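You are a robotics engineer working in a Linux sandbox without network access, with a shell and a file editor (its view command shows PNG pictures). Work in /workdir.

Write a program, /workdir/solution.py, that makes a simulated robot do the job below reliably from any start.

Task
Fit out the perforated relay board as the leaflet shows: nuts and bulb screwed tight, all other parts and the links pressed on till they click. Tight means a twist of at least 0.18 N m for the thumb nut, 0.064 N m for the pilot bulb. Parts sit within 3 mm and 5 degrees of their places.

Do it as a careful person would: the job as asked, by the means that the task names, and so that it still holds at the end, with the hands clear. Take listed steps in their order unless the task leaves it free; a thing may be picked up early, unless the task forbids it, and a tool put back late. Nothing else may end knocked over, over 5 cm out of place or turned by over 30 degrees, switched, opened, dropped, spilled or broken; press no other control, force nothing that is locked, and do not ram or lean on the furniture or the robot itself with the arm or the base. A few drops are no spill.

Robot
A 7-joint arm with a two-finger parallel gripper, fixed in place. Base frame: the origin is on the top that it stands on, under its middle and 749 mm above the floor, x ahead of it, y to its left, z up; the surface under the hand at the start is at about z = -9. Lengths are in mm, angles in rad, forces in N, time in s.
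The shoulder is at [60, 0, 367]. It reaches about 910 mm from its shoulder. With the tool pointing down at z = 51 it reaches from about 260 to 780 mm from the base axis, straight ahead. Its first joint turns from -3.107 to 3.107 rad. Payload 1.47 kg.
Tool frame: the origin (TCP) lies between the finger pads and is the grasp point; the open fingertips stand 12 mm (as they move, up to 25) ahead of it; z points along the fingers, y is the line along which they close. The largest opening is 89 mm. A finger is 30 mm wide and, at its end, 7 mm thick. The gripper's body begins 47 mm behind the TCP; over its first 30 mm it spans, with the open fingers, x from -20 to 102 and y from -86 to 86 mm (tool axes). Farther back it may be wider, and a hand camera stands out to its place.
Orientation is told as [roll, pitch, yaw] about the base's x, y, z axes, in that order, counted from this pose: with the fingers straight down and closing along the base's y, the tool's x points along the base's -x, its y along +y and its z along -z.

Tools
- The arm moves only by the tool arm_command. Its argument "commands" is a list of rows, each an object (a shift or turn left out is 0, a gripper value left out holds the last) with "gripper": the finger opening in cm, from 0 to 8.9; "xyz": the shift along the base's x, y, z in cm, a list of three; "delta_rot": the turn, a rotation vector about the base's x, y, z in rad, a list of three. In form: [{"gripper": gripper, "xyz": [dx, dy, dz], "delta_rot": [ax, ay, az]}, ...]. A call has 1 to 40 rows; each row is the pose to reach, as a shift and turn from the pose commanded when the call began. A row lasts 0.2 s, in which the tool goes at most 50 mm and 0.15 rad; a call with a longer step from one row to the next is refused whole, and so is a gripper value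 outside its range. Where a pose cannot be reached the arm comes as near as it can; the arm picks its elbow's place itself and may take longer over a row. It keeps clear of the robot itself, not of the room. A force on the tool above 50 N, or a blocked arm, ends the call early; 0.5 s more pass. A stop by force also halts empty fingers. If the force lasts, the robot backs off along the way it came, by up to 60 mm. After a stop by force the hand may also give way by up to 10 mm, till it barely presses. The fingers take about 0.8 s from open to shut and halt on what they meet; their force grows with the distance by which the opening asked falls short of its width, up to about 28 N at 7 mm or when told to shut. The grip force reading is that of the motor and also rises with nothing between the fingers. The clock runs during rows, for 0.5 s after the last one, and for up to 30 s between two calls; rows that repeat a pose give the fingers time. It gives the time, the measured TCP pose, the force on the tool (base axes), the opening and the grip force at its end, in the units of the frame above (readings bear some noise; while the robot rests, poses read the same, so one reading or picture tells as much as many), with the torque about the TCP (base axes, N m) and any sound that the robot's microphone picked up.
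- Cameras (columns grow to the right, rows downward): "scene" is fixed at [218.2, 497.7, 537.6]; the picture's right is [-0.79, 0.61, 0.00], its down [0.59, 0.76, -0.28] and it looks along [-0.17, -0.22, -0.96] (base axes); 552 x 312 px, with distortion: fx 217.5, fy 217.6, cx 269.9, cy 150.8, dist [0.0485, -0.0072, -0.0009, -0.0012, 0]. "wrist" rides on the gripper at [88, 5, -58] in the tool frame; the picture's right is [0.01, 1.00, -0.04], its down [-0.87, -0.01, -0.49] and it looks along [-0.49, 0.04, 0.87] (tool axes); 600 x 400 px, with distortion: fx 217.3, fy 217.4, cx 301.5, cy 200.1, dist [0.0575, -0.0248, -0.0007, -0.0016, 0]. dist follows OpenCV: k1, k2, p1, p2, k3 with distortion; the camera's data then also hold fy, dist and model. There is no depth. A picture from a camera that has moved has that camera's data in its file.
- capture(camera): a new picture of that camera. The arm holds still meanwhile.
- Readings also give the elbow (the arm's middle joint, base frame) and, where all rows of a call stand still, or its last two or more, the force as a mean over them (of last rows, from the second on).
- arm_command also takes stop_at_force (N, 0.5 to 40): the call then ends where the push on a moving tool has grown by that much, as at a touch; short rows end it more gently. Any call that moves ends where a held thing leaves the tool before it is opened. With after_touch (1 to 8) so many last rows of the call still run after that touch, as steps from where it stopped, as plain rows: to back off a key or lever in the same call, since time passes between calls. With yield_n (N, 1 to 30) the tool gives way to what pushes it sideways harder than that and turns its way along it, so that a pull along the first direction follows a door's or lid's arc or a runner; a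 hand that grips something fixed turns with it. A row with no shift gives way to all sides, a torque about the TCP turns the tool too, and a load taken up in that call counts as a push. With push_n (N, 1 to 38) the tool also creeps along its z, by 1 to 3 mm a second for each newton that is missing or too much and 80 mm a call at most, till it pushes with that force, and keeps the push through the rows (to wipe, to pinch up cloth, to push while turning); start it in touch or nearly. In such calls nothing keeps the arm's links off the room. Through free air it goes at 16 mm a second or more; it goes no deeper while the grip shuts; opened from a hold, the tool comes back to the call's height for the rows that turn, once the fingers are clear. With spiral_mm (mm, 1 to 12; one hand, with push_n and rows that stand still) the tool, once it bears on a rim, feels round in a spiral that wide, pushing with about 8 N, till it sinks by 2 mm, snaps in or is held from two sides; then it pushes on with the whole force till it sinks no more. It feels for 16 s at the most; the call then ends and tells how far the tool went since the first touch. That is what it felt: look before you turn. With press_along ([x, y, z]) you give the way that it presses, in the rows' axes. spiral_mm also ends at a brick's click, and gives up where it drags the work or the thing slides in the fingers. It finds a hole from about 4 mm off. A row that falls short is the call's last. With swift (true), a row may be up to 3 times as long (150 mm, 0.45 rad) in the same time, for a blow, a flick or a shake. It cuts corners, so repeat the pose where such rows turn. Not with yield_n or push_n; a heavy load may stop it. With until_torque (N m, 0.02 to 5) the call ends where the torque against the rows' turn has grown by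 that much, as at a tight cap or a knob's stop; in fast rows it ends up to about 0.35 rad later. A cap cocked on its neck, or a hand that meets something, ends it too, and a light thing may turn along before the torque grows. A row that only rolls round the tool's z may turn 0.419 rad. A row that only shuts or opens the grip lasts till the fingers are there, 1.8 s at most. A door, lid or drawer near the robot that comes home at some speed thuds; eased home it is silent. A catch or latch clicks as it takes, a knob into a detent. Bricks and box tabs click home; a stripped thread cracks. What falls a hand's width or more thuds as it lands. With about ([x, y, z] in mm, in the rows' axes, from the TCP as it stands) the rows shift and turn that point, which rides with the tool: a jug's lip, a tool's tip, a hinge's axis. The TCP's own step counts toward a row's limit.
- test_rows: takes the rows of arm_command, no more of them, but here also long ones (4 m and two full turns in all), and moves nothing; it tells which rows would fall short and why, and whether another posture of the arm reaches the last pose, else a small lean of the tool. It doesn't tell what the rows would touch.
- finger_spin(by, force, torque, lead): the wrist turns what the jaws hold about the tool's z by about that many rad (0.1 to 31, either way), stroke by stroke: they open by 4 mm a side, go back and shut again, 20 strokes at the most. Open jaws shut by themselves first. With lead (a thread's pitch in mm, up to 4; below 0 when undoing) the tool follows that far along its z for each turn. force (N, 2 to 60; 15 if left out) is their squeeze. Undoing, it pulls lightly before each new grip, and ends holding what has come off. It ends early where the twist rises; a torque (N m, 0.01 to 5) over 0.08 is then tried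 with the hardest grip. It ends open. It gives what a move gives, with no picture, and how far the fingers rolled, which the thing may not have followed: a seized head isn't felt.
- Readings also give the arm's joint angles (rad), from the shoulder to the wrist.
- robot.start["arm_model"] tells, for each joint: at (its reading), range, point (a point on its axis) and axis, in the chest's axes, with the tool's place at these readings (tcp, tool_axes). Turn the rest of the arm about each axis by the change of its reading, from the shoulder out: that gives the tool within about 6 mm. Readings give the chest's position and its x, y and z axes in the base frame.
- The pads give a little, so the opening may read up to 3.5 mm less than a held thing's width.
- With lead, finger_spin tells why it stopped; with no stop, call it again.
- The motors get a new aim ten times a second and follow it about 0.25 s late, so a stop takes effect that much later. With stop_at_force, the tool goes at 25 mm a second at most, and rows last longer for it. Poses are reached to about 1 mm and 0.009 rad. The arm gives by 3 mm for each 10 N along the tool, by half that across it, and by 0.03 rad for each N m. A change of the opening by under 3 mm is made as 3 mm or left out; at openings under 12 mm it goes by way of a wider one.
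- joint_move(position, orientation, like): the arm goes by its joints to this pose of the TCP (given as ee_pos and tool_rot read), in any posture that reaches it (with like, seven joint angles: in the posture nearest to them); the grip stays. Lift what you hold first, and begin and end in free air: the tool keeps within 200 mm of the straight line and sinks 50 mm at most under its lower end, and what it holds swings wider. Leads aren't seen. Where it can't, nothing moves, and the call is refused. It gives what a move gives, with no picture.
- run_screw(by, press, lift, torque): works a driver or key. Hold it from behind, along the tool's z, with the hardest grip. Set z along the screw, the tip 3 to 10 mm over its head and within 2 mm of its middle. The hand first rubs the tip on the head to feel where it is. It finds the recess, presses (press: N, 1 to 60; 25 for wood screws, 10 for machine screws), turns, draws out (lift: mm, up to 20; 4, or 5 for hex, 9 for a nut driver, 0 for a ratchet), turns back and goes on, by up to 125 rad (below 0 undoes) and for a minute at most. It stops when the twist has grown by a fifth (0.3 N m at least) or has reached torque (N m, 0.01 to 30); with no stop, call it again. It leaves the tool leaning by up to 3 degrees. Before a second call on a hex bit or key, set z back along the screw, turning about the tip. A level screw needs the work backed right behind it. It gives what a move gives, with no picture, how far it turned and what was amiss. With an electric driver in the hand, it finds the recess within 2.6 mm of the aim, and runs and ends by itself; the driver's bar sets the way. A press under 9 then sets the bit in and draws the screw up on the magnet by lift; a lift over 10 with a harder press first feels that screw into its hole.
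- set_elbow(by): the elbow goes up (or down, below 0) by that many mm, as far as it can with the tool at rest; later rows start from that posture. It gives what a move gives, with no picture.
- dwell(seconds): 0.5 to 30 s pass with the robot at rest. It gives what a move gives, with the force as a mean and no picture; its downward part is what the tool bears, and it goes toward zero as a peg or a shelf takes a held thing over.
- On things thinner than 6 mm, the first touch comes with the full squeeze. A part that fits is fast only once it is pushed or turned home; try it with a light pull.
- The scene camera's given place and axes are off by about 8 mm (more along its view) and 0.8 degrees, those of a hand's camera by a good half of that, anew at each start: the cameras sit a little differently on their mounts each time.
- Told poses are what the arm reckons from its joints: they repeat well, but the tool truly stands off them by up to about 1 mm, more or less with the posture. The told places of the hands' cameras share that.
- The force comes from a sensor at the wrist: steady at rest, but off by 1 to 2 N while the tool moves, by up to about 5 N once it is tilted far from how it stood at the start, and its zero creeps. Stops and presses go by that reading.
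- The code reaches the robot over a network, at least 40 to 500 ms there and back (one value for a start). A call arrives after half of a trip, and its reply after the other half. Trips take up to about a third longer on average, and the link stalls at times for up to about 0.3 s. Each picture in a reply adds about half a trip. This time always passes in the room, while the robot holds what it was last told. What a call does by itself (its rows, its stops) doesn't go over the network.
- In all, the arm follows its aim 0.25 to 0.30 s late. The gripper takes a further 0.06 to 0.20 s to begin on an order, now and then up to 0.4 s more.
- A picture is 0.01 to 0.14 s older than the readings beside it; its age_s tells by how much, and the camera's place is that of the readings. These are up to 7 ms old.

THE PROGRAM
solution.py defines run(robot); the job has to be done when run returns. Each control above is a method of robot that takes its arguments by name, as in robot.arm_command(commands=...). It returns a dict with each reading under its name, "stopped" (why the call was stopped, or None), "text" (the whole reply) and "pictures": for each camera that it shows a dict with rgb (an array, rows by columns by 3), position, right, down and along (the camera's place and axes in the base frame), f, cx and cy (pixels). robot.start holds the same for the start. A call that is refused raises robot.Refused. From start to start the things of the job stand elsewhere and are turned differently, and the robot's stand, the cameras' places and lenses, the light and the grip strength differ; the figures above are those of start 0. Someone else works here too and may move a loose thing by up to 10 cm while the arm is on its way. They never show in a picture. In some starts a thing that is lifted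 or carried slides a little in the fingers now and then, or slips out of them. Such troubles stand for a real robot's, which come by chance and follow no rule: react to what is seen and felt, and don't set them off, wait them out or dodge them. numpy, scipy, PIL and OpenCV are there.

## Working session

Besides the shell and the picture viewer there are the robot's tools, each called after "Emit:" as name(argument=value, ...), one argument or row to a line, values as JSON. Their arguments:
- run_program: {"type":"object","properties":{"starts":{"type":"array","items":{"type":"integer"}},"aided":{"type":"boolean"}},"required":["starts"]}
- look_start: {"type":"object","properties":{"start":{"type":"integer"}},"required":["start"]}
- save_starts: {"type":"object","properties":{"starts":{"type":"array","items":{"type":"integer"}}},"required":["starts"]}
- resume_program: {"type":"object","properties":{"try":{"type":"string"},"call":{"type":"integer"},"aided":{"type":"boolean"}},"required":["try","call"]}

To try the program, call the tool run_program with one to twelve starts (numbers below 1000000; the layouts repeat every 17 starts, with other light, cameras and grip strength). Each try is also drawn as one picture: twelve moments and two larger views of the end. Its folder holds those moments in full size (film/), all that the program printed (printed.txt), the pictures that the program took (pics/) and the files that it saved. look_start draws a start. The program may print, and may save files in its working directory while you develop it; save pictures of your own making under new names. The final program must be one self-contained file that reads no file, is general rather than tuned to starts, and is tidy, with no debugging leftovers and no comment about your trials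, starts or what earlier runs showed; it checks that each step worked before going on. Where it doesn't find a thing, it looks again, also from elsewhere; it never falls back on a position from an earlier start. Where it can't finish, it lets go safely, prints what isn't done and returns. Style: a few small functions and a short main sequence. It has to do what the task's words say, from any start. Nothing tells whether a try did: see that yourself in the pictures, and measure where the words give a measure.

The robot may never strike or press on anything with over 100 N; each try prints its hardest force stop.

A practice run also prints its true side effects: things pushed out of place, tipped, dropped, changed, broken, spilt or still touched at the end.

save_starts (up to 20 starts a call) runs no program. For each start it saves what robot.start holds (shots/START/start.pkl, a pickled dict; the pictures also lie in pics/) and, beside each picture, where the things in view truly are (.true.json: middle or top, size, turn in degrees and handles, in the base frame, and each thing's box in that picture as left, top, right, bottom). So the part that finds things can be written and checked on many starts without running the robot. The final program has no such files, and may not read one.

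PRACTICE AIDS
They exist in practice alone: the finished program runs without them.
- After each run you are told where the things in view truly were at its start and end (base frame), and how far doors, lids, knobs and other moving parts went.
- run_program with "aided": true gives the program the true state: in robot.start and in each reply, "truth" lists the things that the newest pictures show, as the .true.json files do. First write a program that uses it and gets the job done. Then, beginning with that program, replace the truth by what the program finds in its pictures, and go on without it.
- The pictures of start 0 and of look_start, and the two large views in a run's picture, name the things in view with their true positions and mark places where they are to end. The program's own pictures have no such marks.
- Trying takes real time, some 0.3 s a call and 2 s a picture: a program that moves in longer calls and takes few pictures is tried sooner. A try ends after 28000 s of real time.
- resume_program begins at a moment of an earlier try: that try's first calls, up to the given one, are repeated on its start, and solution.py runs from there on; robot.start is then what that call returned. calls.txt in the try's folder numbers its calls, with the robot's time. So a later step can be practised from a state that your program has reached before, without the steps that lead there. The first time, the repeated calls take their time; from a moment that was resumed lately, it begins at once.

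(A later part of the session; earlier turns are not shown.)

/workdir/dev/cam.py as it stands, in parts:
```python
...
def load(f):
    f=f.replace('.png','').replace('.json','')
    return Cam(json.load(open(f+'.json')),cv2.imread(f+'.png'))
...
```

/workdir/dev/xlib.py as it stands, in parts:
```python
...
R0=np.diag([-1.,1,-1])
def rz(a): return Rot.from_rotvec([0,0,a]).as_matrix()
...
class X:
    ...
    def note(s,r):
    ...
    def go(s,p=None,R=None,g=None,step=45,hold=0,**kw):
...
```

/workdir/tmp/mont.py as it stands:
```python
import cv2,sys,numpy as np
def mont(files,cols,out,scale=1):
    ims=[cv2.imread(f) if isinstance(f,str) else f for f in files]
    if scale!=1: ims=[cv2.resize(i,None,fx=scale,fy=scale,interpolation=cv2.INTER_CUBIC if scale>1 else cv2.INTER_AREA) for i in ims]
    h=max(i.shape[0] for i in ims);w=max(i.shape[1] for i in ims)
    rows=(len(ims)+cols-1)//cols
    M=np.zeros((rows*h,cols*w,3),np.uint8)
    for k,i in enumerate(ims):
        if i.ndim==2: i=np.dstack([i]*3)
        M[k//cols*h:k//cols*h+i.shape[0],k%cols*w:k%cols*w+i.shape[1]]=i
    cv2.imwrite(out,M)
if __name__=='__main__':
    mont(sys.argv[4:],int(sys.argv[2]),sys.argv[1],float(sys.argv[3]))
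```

View /workdir/tmp/a.png

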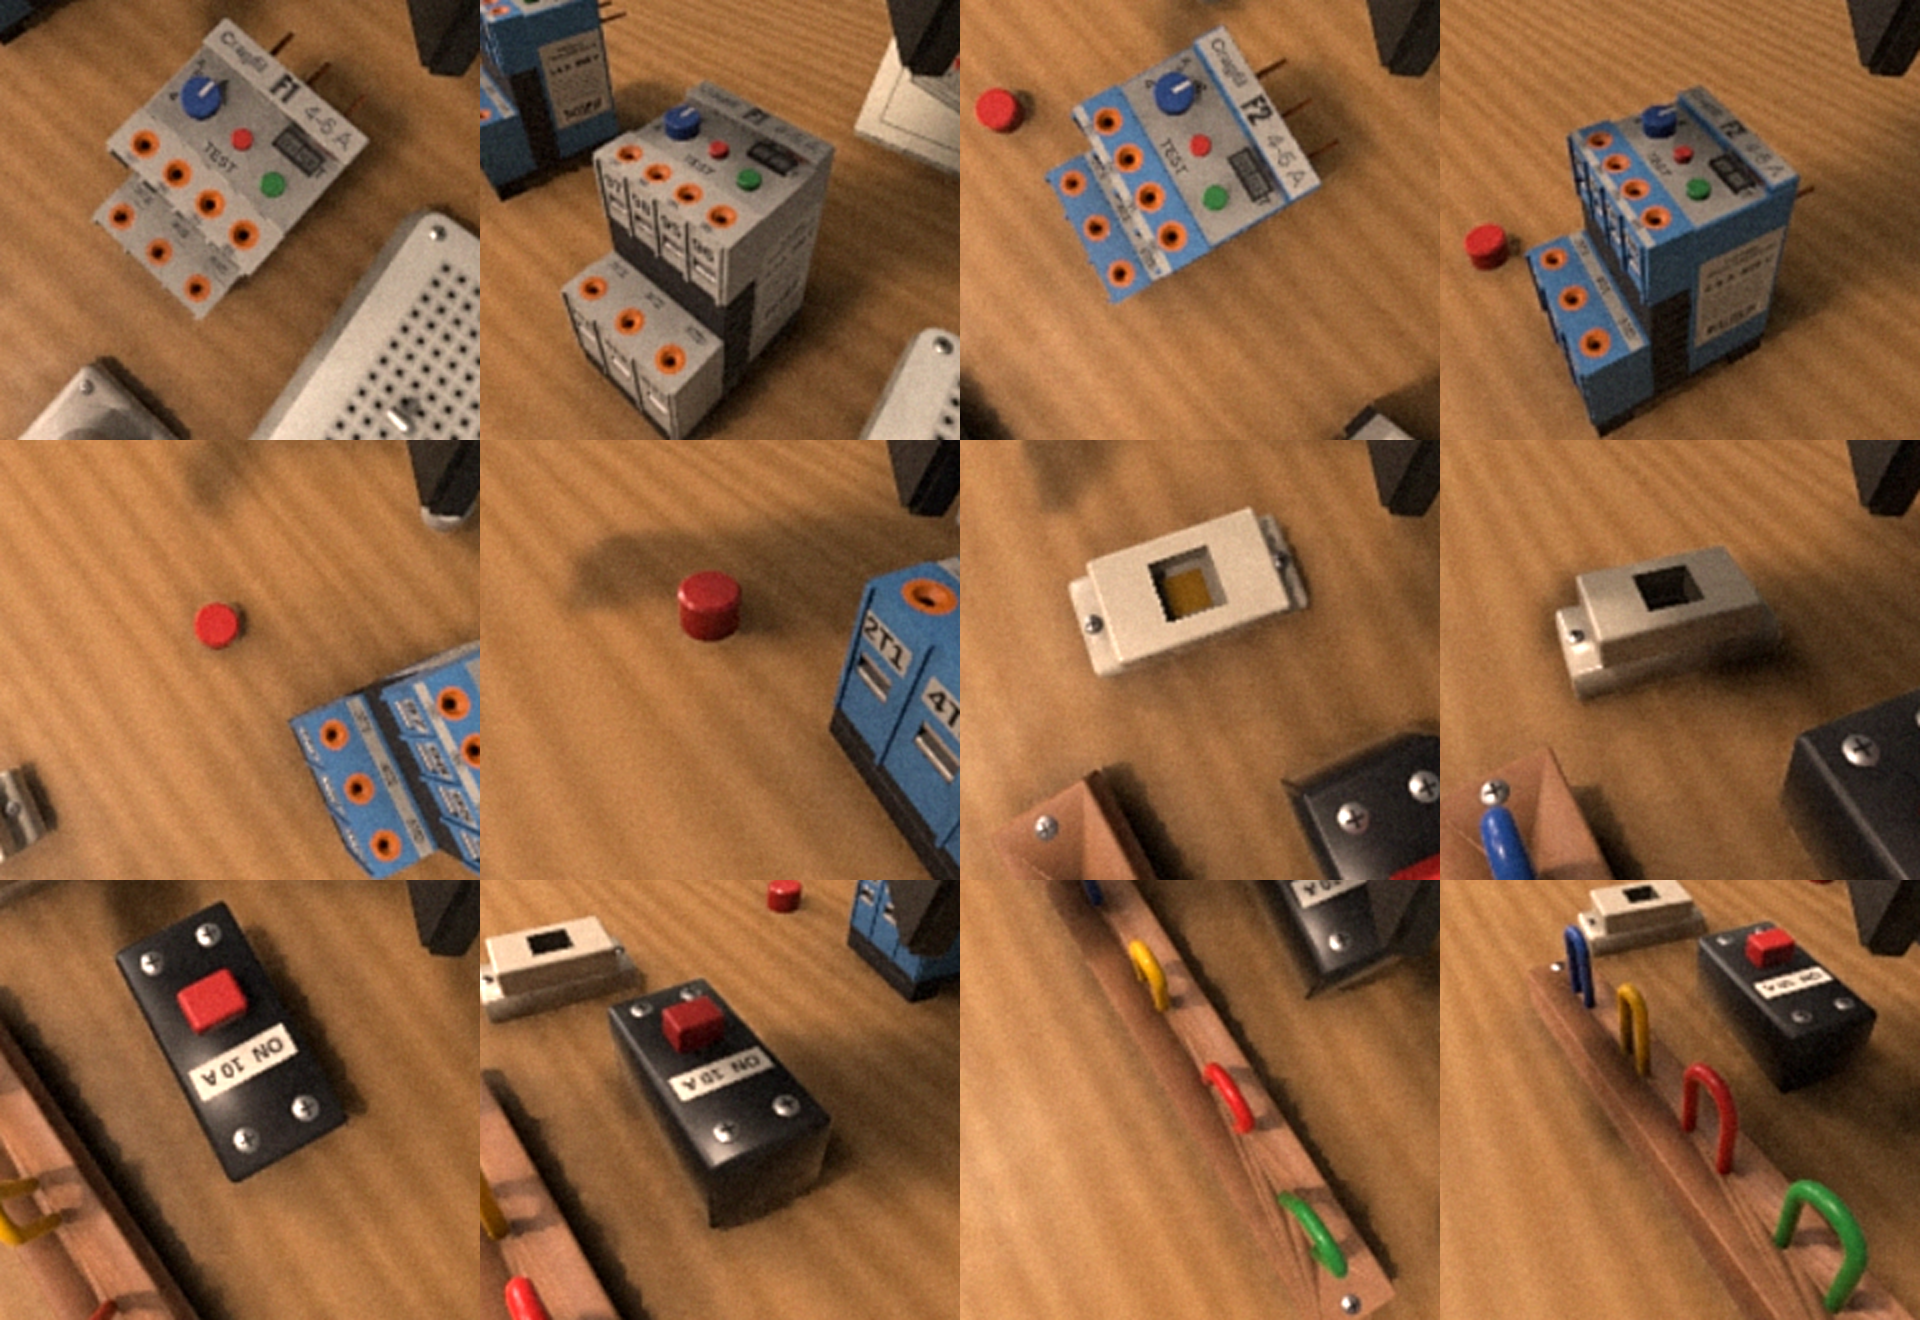

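View /workdir/tmp/b.png

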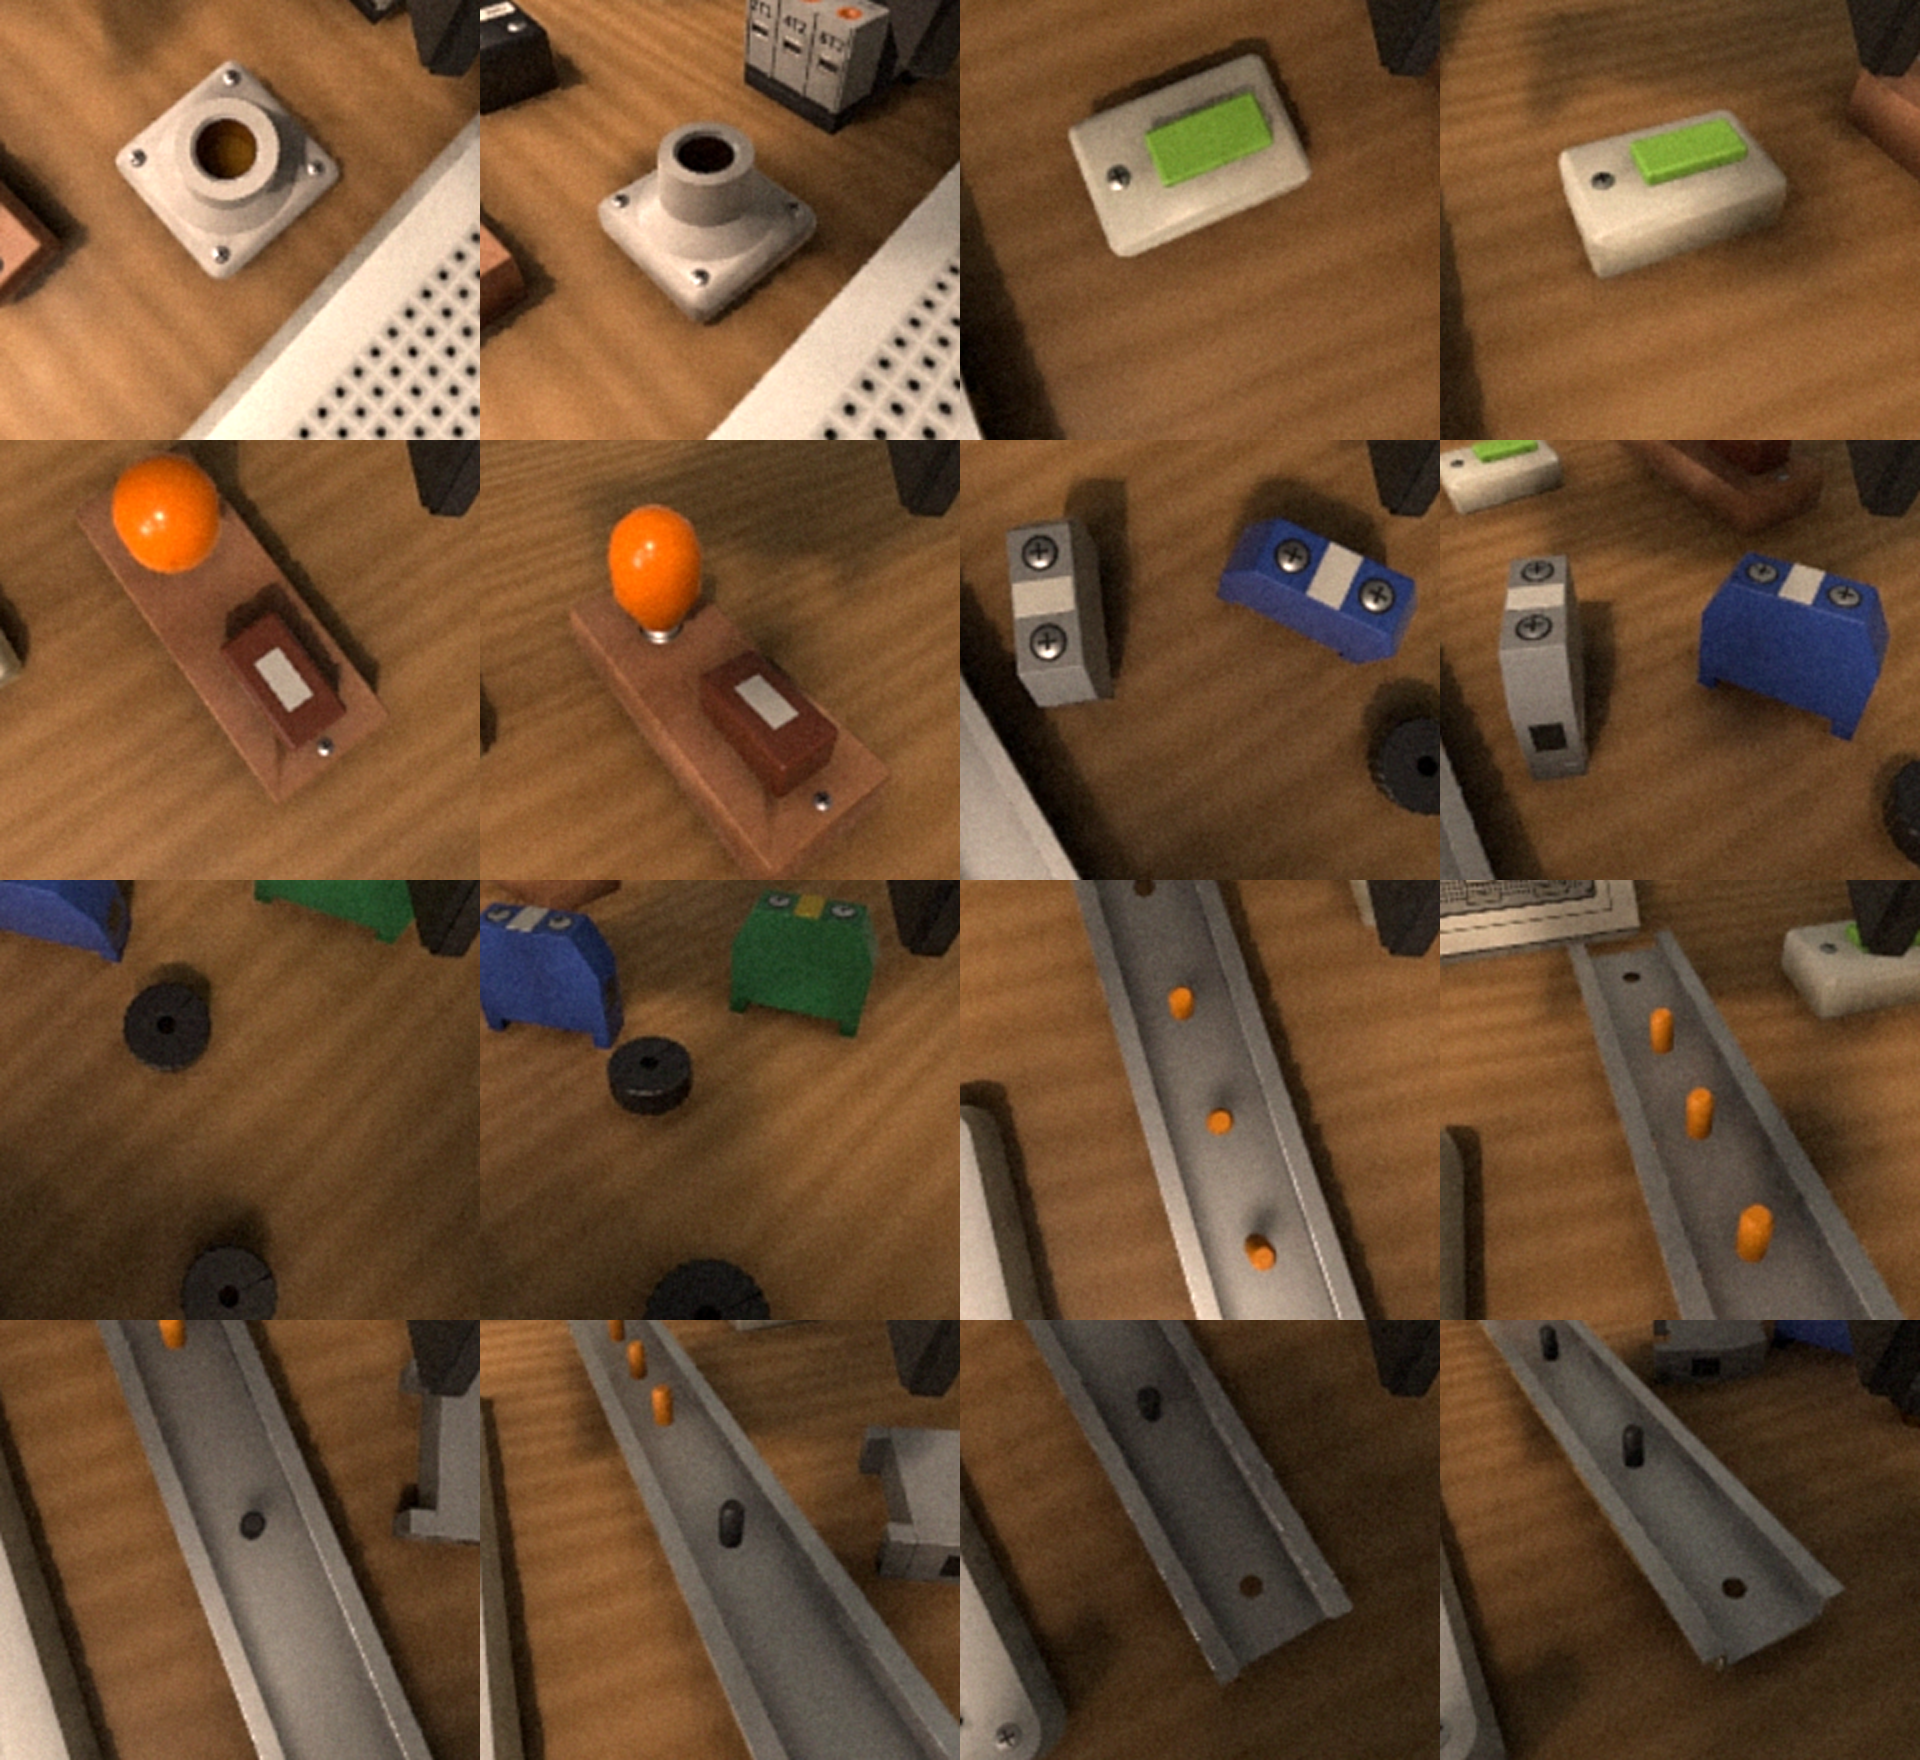

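View /workdir/tmp/c.png

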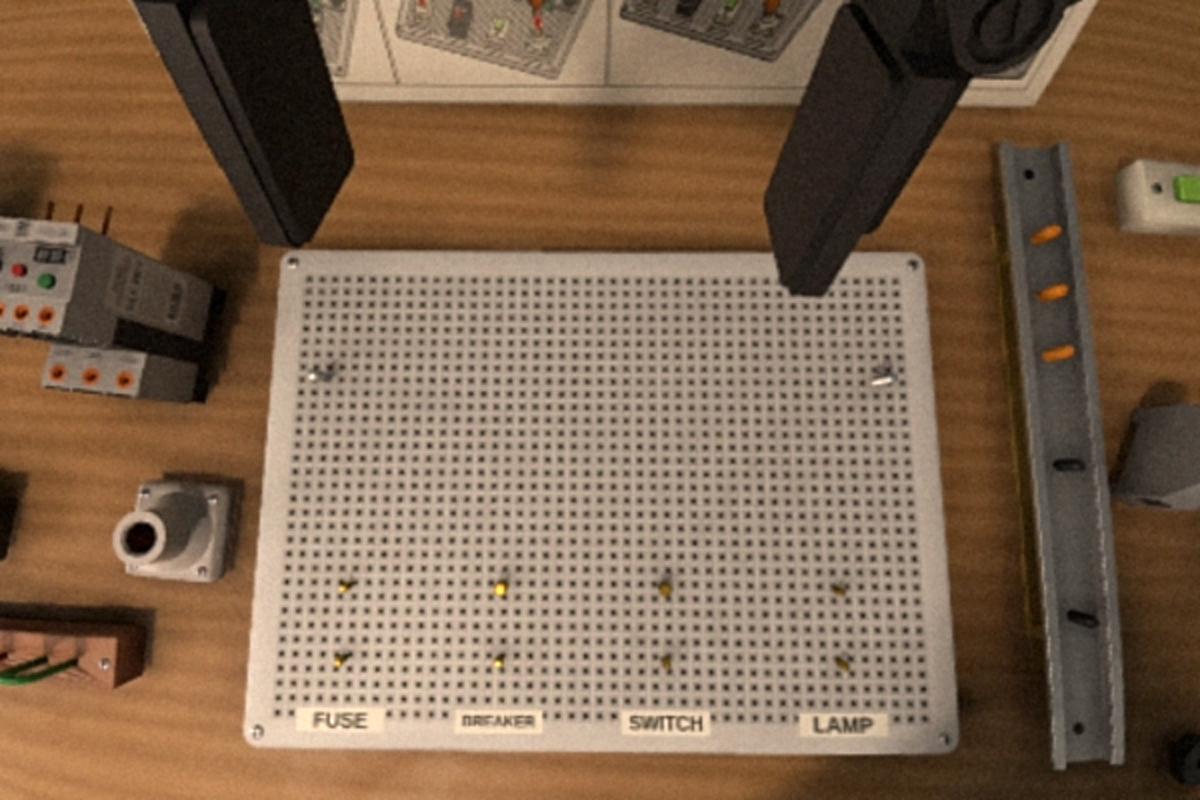

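```bash
cd /workdir
cat dev/xlib.py - > solution.py <<'E'
def run(robot):
    np.set_printoptions(precision=3,suppress=True,linewidth=200)
    x=X(robot); t0=time.time()
    def show(n):
        r=x.last
        print(n,r['time_s'],round(time.time()-t0,1),np.array(r['ee_pos'])-x.p,Rot.from_matrix(Rot.from_euler('xyz',r['tool_rot']).as_matrix()@R0@x.R.T).as_rotvec(),r['joint angles'],r['elbow'],r.get("joints allow a turn about the tool's z of"))
    show('start')
    x.go([420,100,300],rz(-1.5)@R0); show('a')
    x.go([420,0,300],rz(-3.0)@R0); show('b')
    x.go([420,0,300],hold=5); show('hold')
    x.go([420,0,150]); show('down')
    x.go([420,0,150],hold=3); show('hold')
    for d in ([.3,0,0],[.3,0,0],[-.3,0,0],[0,.3,0],[0,-.3,0],[0,0,.3],[0,0,-.3]):
        x.go(x.p+d); show(str(d))
    for d in (.003,.003,-.003):
        x.go(x.p,rz(d)@x.R); show(str(d))
    x.go(None,rz(-1.5)@R0); show('c')
    x.go(None,rz(-.7)@R0); show('c')
    x.go(None,rz(-.3)@R0); show('c')
    x.go(None,rz(0)@R0); show('c')
    x.go([420,0,70]); show('down')
    x.go([420,0,150]); show('up')
    x.go(None,rz(-1.5)@R0); show('back')
    x.note(robot.set_elbow(by=200)); show('elbow'); print(x.last['text'])
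    x.note(robot.joint_move(position=[420,0,150],orientation=[0,0,-1.5],like=[0,0,0,2.5,0,.7,-1.6])); show('jm'); print(x.last['text'])
    x.go([300,0,150]); show('near')
    x.go([300,0,70]); show('near')
    x.go([300,0,300]); show('near')
    for yaw in (-3.14,-2.3,-1.57,-.8,0):
      for p in ([190,-78,25],[220,0,25],[260,0,25],[61,-267,25],[760,0,25]):
        r=robot.test_rows(commands=[dict(xyz=list((np.array(p)+[0,0,200]-x.p)/10),delta_rot=[0,0,yaw+1.5]),dict(xyz=list((np.array(p)-x.p)/10),delta_rot=[0,0,yaw+1.5])])
        print(yaw,p,r['text'][:330])
    print(r.keys())
E
```

```text
(no output)
```

Emit:
run_program(
  starts=[12],
  aided=true,
)

```text
start 12: the program ran to its end; ended at 41 s after 52 calls; force stops 0; side effects: none; picture: runs/006_start12/film.png
truly, at the start (base frame, mm): mounting rail middle [227.0, -287.0, 15.0], turned -30.0 degrees; thumb nut middle [61.0, -267.0, 6.0], turned -139.0 degrees; grey overload relay middle [490.0, 60.0, 38.0], turned -126.0 degrees; red dial cover middle [591.0, 221.0, 2.0], turned -147.0 degrees; blue terminal link middle [423.0, 258.0, 23.0], turned -120.0 degrees; red terminal link middle [386.0, 194.0, 23.0], turned -120.0 degrees; blue overload relay middle [578.0, 144.0, 38.0], turned -137.0 degrees; yellow terminal link middle [405.0, 226.0, 23.0], turned -120.0 degrees; green terminal link middle [367.0, 162.0, 23.0], turned -120.0 degrees; grey terminal block middle [194.0, -325.0, 19.0], turned -146.0 degrees; blue terminal block middle [138.0, -357.0, 19.0], turned -91.0 degrees; green terminal block middle [55.0, -385.0, 19.0], turned -97.0 degrees; safety breaker middle [459.0, 201.0, 14.0], turned 142.0 degrees; surface switch middle [292.0, -419.0, 8.0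], turned 147.0 degrees; fuse base middle [494.0, 277.0, 7.0], turned -132.0 degrees; fuse carrier middle [188.0, -462.0, 20.0], turned -120.0 degrees
truly, at the end (base frame, mm): mounting rail middle [227.0, -287.0, 15.0], turned -30.0 degrees; thumb nut middle [61.0, -267.0, 6.0], turned -139.0 degrees; grey overload relay middle [490.0, 60.0, 38.0], turned -126.0 degrees; red dial cover middle [591.0, 221.0, 2.0], turned -147.0 degrees; red terminal link middle [386.0, 194.0, 23.0], turned -120.0 degrees; blue overload relay middle [578.0, 144.0, 38.0], turned -137.0 degrees; green terminal link middle [367.0, 162.0, 23.0], turned -120.0 degrees; grey terminal block middle [194.0, -325.0, 19.0], turned -146.0 degrees; blue terminal block middle [138.0, -357.0, 19.0], turned -91.0 degrees; green terminal block middle [55.0, -385.0, 19.0], turned -97.0 degrees; safety breaker middle [459.0, 201.0, 14.0], turned 142.0 degrees; surface switch middle [292.0, -419.0, 8.0], turned 147.0 degrees; fuse base middle [494.0, 277.0, 7.0], turned -132.0 degrees; fuse carrier middle [188.0, -462.0, 20.0], turned -120.0 degrees; batten lampholder middle [395.0, 95.0, 12.0], turned -125.0 degrees; pilot bulb middle [233.0, -488.0, 30.0], turned -120.0 degrees
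row 1: the arm would meet the robot's body; short by 10.0 mm and 0.052 rad; no clear posture reaches the last pose from here; it does with the tool turned by [-0.017, 0.262, 0.0] rad about the base axes)
-2.3 [220, 0, 25] would fall short: row 2 (row 2: joint 2, 4 at its end (1 is at the shoulder); short by 141.0 mm and 0.0 rad; another posture of the arm reaches the last pose)
-2.3 [260, 0, 25] every row is in reach
-2.3 [61, -267, 25] every row is in reach
-2.3 [760, 0, 25] every row is in reach
-1.57 [190, -78, 25] would fall short: row 2 (row 2: joint 2, 4 at its end (1 is at the shoulder); short by 157.0 mm and 0.0 rad; no clear posture reaches the last pose from here; it does with the tool turned by [0.0, 0.524, 0.0] rad about the base axes)
-1.57 [220, 0, 25] would fall short: row 2 (row 2: joint 2, 4 at its end (1 is at the shoulder); short by 141.0 mm and 0.0 rad; no clear posture reaches the last pose from here; it does with the tool turned by [0.0, 0.262, 0.0] rad about the base axes)
-1.57 [260, 0, 25] every row is in reach
-1.57 [61, -267, 25] every row is in reach
-1.57 [760, 0, 25] every row is in reach
-0.8 [190, -78, 25] would fall short: row 1, 2 (row 1: the arm would meet the robot's body; short by 18.0 mm and 0.087 rad; no clear posture reaches the last pose from here; it does with the tool turned by [0.0, 0.524, 0.0] rad about the base axes)
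-0.8 [220, 0, 25] would fall short: row 2 (row 2: joint 2, 4 at its end (1 is at the shoulder); short by 141.0 mm and 0.0 rad; another posture of the arm reaches the last pose)
-0.8 [260, 0, 25] every row is in reach
-0.8 [61, -267, 25] every row is in reach
-0.8 [760, 0, 25] every row is in reach
0 [190, -78, 25] would fall short: row 1, 2 (row 1: the arm would meet the robot's body; short by 36.0 mm and 0.349 rad; no clear posture reaches the last pose from here; it does with the tool turned by [0.0, 0.262, 0.0] rad about the base axes)
0 [220, 0, 25] would fall short: row 1, 2 (row 1: the arm would meet the robot's body; short by 15.0 mm and 0.209 rad; no clear posture reaches the last pose from here; it does with the tool turned by [-0.367, 0.367, 0.0] rad about the base axes)
0 [260, 0, 25] every row is in reach
0 [61, -267, 25] would fall short: row 1, 2 (row 1: the arm would meet the robot's body; short by 224.0 mm and 0.925 rad; another posture of the arm reaches the last pose)
0 [760, 0, 25] every row is in reach
dict_keys(['stopped', 'text', 'every row is in reach', 'truth', 'pictures'])
```

```bash
cd /workdir; grep -v -E '^(ee_pos|tool_rot|wrist_f|ft_t|finger|joint|chest|elbow:|time_s)' runs/006_start12/printed.txt | head -42 | cut -c1-330
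```

```text
start 0.0 0.0 [0. 0. 0.] [0. 0. 0.] [1.63, -0.684, -1.086, 2.257, -0.618, 1.304, -2.3] [116.1, -162.9, 609.9] None
a 2.8 1.1 [ 0.9 -0.2 -0.1] [ 0.     0.    -0.001] [1.262, -0.482, -0.904, 2.402, -0.422, 1.093, -1.019] [66.9, -113.9, 642.1] [4.363, -2.618]
b 5.6 2.1 [ 0.3 -0.4 -0.3] [ 0.003 -0.003 -0.004] [0.803, -0.468, -0.74, 2.454, -0.351, 1.068, 0.155] [18.0, -95.1, 645.9] [3.142, -3.84]
hold 7.4 2.9 [ 0.3 -0.2 -0.3] [ 0.002 -0.003  0.   ] [0.805, -0.468, -0.74, 2.454, -0.353, 1.068, 0.154] [18.0, -95.1, 645.9] [3.142, -3.84]
down 8.8 3.4 [ 0.   0.  -0.4] [ 0.002  0.003 -0.   ] [0.946, 0.0, -0.946, 2.641, 0.003, 0.504, -0.145] [113.0, 0.1, 660.0] [3.142, -2.793]
hold 10.2 4.0 [ 0.1  0.2 -0.3] [ 0.002  0.    -0.   ] [0.946, -0.002, -0.946, 2.644, 0.0, 0.499, -0.141] [112.1, -1.1, 659.8] [3.142, -2.793]
[0.3, 0, 0] 11.0 4.3 [-0.2  0.2 -0.3] [ 0.002  0.    -0.   ] [0.946, -0.002, -0.946, 2.644, 0.0, 0.499, -0.141] [111.9, -0.1, 659.9] [3.142, -2.793]
[0.3, 0, 0] 11.8 4.8 [ 0.3 -0.6 -0.4] [ 0.002  0.    -0.   ] [0.944, 0.002, -0.946, 2.641, 0.007, 0.501, -0.148] [113.0, 0.1, 660.0] [3.142, -2.793]
[-0.3, 0, 0] 12.6 5.1 [ 0.6 -0.6 -0.4] [ 0.002  0.    -0.   ] [0.944, 0.002, -0.946, 2.641, 0.005, 0.501, -0.148] [113.0, 0.1, 660.0] [3.142, -2.793]
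[0, 0.3, 0] 13.4 5.4 [-0.3 -0.1 -0.5] [0.002 0.    0.001] [0.946, -0.002, -0.946, 2.644, 0.0, 0.499, -0.143] [111.9, 0.1, 659.9] [3.142, -2.793]
[0, -0.3, 0] 14.2 5.7 [-0.3  0.1 -0.5] [ 0.002  0.    -0.   ] [0.946, -0.002, -0.946, 2.644, 0.0, 0.499, -0.143] [111.9, 0.1, 659.9] [3.142, -2.793]
[0, 0, 0.3] 15.0 6.0 [-0.3  0.1 -0.8] [ 0.002  0.    -0.   ] [0.946, -0.002, -0.946, 2.644, 0.0, 0.499, -0.143] [111.9, 0.1, 659.9] [3.142, -2.793]
[0, 0, -0.3] 15.8 6.4 [-0.3  0.1 -0.5] [ 0.002  0.    -0.   ] [0.946, -0.002, -0.946, 2.644, 0.0, 0.499, -0.143] [111.9, 0.1, 659.9] [3.142, -2.793]
0.003 16.6 6.7 [-0.3  0.1 -0.5] [ 0.002  0.    -0.003] [0.946, -0.002, -0.946, 2.644, 0.0, 0.499, -0.143] [111.9, 0.1, 659.9] [3.142, -2.793]
0.003 17.4 7.2 [-0.3  0.1 -0.5] [ 0.002  0.    -0.006] [0.946, -0.002, -0.946, 2.644, 0.0, 0.499, -0.143] [111.9, 0.1, 659.9] [3.142, -2.793]
-0.003 18.2 7.5 [-0.3  0.1 -0.5] [ 0.002  0.    -0.003] [0.946, -0.002, -0.946, 2.644, 0.0, 0.499, -0.143] [111.9, 0.1, 659.9] [3.142, -2.793]
c 21.1 8.5 [-0.3  0.  -0.6] [0.002 0.    0.001] [0.885, -0.002, -0.887, 2.644, 0.0, 0.499, -1.642] [111.9, 0.1, 659.9] [5.411, -1.396]
c 22.8 9.3 [ 0.2  0.2 -0.7] [ 0.002 -0.001  0.007] [0.855, 0.002, -0.855, 2.642, 0.005, 0.499, -2.452] [112.9, -0.1, 660.0] [5.411, -0.524]
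c 24.0 9.9 [ 0.5 -0.  -0.6] [ 0.002 -0.001  0.001] [0.84, 0.002, -0.84, 2.642, 0.005, 0.499, -2.848] [112.9, -0.1, 660.0] [5.76, -0.175]
c 25.5 10.6 [-0.2  0.1 -0.5] [0.002 0.007 0.002] [1.607, -0.052, -1.623, 2.637, -0.103, 0.51, -3.07] [113.2, -16.0, 659.0] [6.283, -0.698]
down 26.8 11.2 [-0.4 -0.5 -1.1] [-0.005  0.002  0.   ] [2.304, -0.41, -2.45, 2.574, -0.838, 0.356, -2.525] [188.1, -92.0, 619.0] [6.109, -0.698]
up 28.0 11.7 [ 0.1 -0.5 -0.6] [0. 0. 0.] [1.555, -0.119, -1.592, 2.639, -0.246, 0.513, -2.962] [112.1, -37.2, 658.0] [6.283, -0.698]
back 30.8 13.2 [-0.1 -0.3 -0.6] [ 0.002  0.002 -0.003] [1.581, 0.15, -1.539, 2.634, 0.307, 0.525, -1.864] [112.0, 46.0, 655.9] [5.585, -2.269]
elbow 31.7 13.6 [-0.2 -0.2 -0.6] [ 0.002  0.002 -0.001] [1.581, 0.15, -1.539, 2.634, 0.305, 0.525, -1.866] [112.0, 45.8, 656.9] None
out of reach, approached as far as the arm can: row 1
jm 34.2 14.8 [ 0.2 -0.3  0.2] [-0.002 -0.    -0.003] [0.309, -0.003, -0.311, 2.642, -0.005, 0.501, -1.634] [111.8, -0.1, 660.0] None
near 35.4 15.5 [-0.3  0.2 -1. ] [-0.002 -0.004 -0.001] [0.201, -0.436, -0.271, 3.049, -0.232, 0.524, -1.485] [-14.2, -29.2, 654.1] [4.887, -2.094]
near 36.8 16.2 [ 0.3 -0.1 -0.1] [ 0.002  0.002 -0.001] [0.314, 0.075, -0.206, 3.021, 0.344, 0.051, -1.876] [133.1, 12.0, 655.0] [5.585, -2.269]
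near 38.8 17.0 [-0.5 -1.1  0.1] [ 0.    -0.002 -0.001] [0.293, -0.873, -0.26, 2.787, -0.211, 1.215, -1.443] [-120.0, -68.0, 593.8] [2.443, -2.618]
-3.14 [190, -78, 25] would fall short: row 2 (row 2: joint 2, 4 at its end (1 is at the shoulder); short by 157.0 mm and 0.0 rad; another posture of the arm reaches the last pose)
-3.14 [220, 0, 25] would fall short: row 2 (row 2: joint 2, 4 at its end (1 is at the shoulder); short by 141.0 mm and 0.0 rad; another posture of the arm reaches the last pose)
-3.14 [260, 0, 25] every row is in reach
-3.14 [61, -267, 25] every row is in reach
-3.14 [760, 0, 25] every row is in reach
-2.3 [190, -78, 25] would fall short: row 1, 2 (row 1: the arm would meet the robot's body; short by 10.0 mm and 0.052 rad; no clear posture reaches the last pose from here; it does with the tool turned by [-0.017, 0.262, 0.0] rad about the base axes)
-2.3 [220, 0, 25] would fall short: row 2 (row 2: joint 2, 4 at its end (1 is at the shoulder); short by 141.0 mm and 0.0 rad; another posture of the arm reaches the last pose)
-2.3 [260, 0, 25] every row is in reach
-2.3 [61, -267, 25] every row is in reach
-2.3 [760, 0, 25] every row is in reach
-1.57 [190, -78, 25] would fall short: row 2 (row 2: joint 2, 4 at its end (1 is at the shoulder); short by 157.0 mm and 0.0 rad; no clear posture reaches the last pose from here; it does with the tool turned by [0.0, 0.524, 0.0] rad about the base axes)
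-1.57 [220, 0, 25] would fall short: row 2 (row 2: joint 2, 4 at its end (1 is at the shoulder); short by 141.0 mm and 0.0 rad; no clear posture reaches the last pose from here; it does with the tool turned by [0.0, 0.262, 0.0] rad about the base axes)
-1.57 [260, 0, 25] every row is in reach
```

```bash
cd /workdir; python3 -c "
from dev.cam import *
import glob,pickle
np.set_printoptions(precision=1,suppress=True,linewidth=220)
fs=sorted(glob.glob('runs/005_start12/pics/*wrist.png'))[1:]
c=load(fs[12])
f=lambda x,y:(599-(x-.5)/2,399-(y-.5)/2)
P=np.array([c.atz(f(*u),9) for u in [(292,262),(913,264),(945,739),(258,732)]]);print(P,P.mean(0))
for s in range(17):
    T={}
    for c in ['scene','wrist']:
        for t in json.load(open(f'shots/{s}/pics/000_{c}.true.json'))['things']:
            T[(t['name'],tuple(t['centre']))]=t
    L=[t for t in T.values() if t['name']=='green terminal link']
    if not L: continue
    th=np.radians(L[0]['yaw']);R=np.array([[np.cos(th),np.sin(th),0],[-np.sin(th),np.cos(th),0],[0,0,1]])
    if s==12: print('LINK in board',R@(L[0]['centre']-P.mean(0)))
    o=np.array(L[0]['centre'])-R.T@[-230,-70,0]
    print(s,L[0]['yaw'],o[:2],'base',(R@-o)[:2],' '.join('%s(%d,%d,%d%s)'%(''.join(w[:2] for w in k[0].split()),*(R@(t['centre']-o))[:2],(t['yaw']-L[0]['yaw']+180)%360-180,' T%d'%t['tilt'] if t['tilt'] else '') for k,t in sorted(T.items()) if 'link' not in k[0]))
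"
```

```text
[[ 493.6  -10.8    9. ]
 [ 332.  -288.6    9. ]
 [ 134.9 -172.7    9. ]
 [ 296.4  103.2    9. ]] [314.2 -92.2   9. ]
0 -59.0 [207.5 245.9] base [ 103.9 -304.5] blovre(-248,149,167) bltebl(431,-4,13) grtebl(360,18,3) grovre(-318,125,-170) grtebl(274,4,19) mora(225,36,90) redico(-270,222,-17) sabr(-211,8,9) susw(-281,5,-1) thnu(268,-181,18) thnu(323,-61,-30) whdico(-418,99,14)
1 -39.0 [283.8 178.7] base [-108.1 -317.4] bala(319,143,38) blovre(-314,140,-11) bltebl(326,64,19) fuba(-367,36,-13) grtebl(436,3,18) grovre(-217,133,1) grtebl(293,44,13) mora(235,27,103 T5) pibu(393,148,0) redico(-266,205,-31) rebole(1,308,-1) sabr(-188,16,-2) susw(-296,29,-18) thnu(232,-184,44) thnu(350,-97,-23)
2 -88.0 [295.  -85.4] base [ -95.7 -291.8] bala(-227,42,15) blovre(-211,155,-173) bltebl(424,-12,40) fuba(-387,-7,-9) grovre(-298,172,177) grtebl(302,-8,33) mora(230,42,82) redico(-391,95,0) rebole(-8,305,-2) sabr(315,128,92) susw(-289,5,9) thnu(-337,69,18)
5 -93.0 [ 265.9 -286.3] base [-272.  -280.5] blovre(-221,144,10) bltebl(408,-85,170) grtebl(308,-10,15) grovre(-310,130,31) grtebl(351,28,-174) mora(224,34,90) redico(-407,105,-1) sabr(325,105,-105) susw(-292,9,-26) thnu(295,-159,-13) thnu(360,-143,12) whdico(-381,200,-9)
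6 -97.0 [ 266.4 -221.8] base [-187.7 -291.5] blovre(-185,131,-156) bltebl(295,23,-36) grtebl(442,-25,-45) grovre(-283,144,-165) grtebl(292,-132,-4) mora(233,45,78) redico(-372,47,-20) sabr(-191,-2,11) susw(-296,51,-6) thnu(206,-154,-21) thnu(364,-88,-3) whdico(-351,181,-19)
7 -129.0 [ 255.7 -176.8] base [  23.5 -309.9] blovre(-185,116,-180) bltebl(334,25,24) fuba(-332,10,-2) fuca(397,92,0) grovre(-259,93,177) grtebl(277,15,-19) mora(227,38,90) redico(-347,99,28) sabr(-249,-6,24) susw(-183,-30,9) thnu(343,-52,-20) whdico(-416,5,-45)
9 -94.0 [309.8 -22.3] base [  -0.7 -310.6] blovre(-224,133,-4) bltebl(275,29,-172) fuba(-297,78,9) fuca(397,90,0) grtebl(415,11,54) grovre(-317,175,-5) grtebl(325,-16,143) mora(229,13,88) redico(-403,-32,10) sabr(-211,0,6) susw(-279,-15,19) whdico(-408,29,-28)
10 -89.0 [ 314.  -296.7] base [-302.2 -308.8] blovre(-309,150,-17) bltebl(274,57,41) grtebl(316,-22,2) grovre(-202,141,-3) grtebl(389,-17,7) mora(215,27,93) redico(160,-209,-7) sabr(-205,26,3) susw(-301,38,-8) thnu(317,-77,-39) thnu(-368,154,43) whdico(-382,106,15)
11 -89.0 [ 289.  -286.7] base [-291.7 -284. ] blovre(-312,159,-26) bltebl(316,72,4) grtebl(433,39,5) grovre(-180,118,-4) grtebl(282,-9,-28) mora(226,38,90) redico(-378,105,16) sabr(-196,-2,-11) susw(-271,20,-56) thnu(277,-113,5) thnu(385,-20,10) whdico(-427,-4,11)
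LINK in board [-246.5  -81.4   14. ]
12 -120.0 [312.6 -72.2] base [  93.8 -306.8] blovre(-319,121,-17) bltebl(333,-8,29) fuba(-393,-17,-12) fuca(399,86,0) grtebl(399,-66,23) grovre(-203,87,-6) grtebl(278,23,-26) mora(228,33,90) redico(-393,94,-27) sabr(-309,-9,-98) susw(310,155,-93) thnu(294,-120,-19)
13 -101.0 [ 275.8 -136.1] base [ -81.  -296.7] bala(288,160,13) blovre(-299,145,-7) bltebl(340,68,1) fuba(-396,30,-15) grtebl(414,0,-20) grovre(-234,104,-7) grtebl(282,16,-5) mora(225,36,90) redico(-428,-29,1) sabr(-200,-2,19) susw(-261,22,5) whdico(-349,101,-37)
14 -91.0 [312.   -4.2] base [   1.3 -312. ] blovre(-303,113,12) bltebl(418,-69,38) fuba(327,171,-82) grtebl(303,-150,-10) grovre(-223,120,6) grtebl(282,35,6) mora(221,34,98) sabr(-365,10,74) susw(-262,-6,24) thnu(284,-97,27) thnu(305,-29,-16) whdico(-366,102,-36)
15 -98.0 [323.3 298.5] base [ 340.6 -278.6] blovre(-260,121,2) bltebl(395,23,1) fuba(-343,-1,-9) grtebl(339,14,-19) grovre(-173,116,19) grtebl(455,-101,-14) mora(264,38,90) redico(-246,-23,-26) sabr(-138,4,-14) susw(-206,28,-8) thnu(311,-91,-31) thnu(361,63,-17)
16 -92.0 [ 298.9 -213.3] base [-202.7 -306.2] blovre(-314,159,26) bltebl(401,-48,28) fuba(-379,7,-12) grtebl(347,15,-19) grovre(-196,128,-1) grtebl(289,12,-23) mora(227,16,85) redico(-398,101,21) sabr(312,181,115) susw(-306,16,-23) thnu(188,-195,-42) thnu(402,15,-23)
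```

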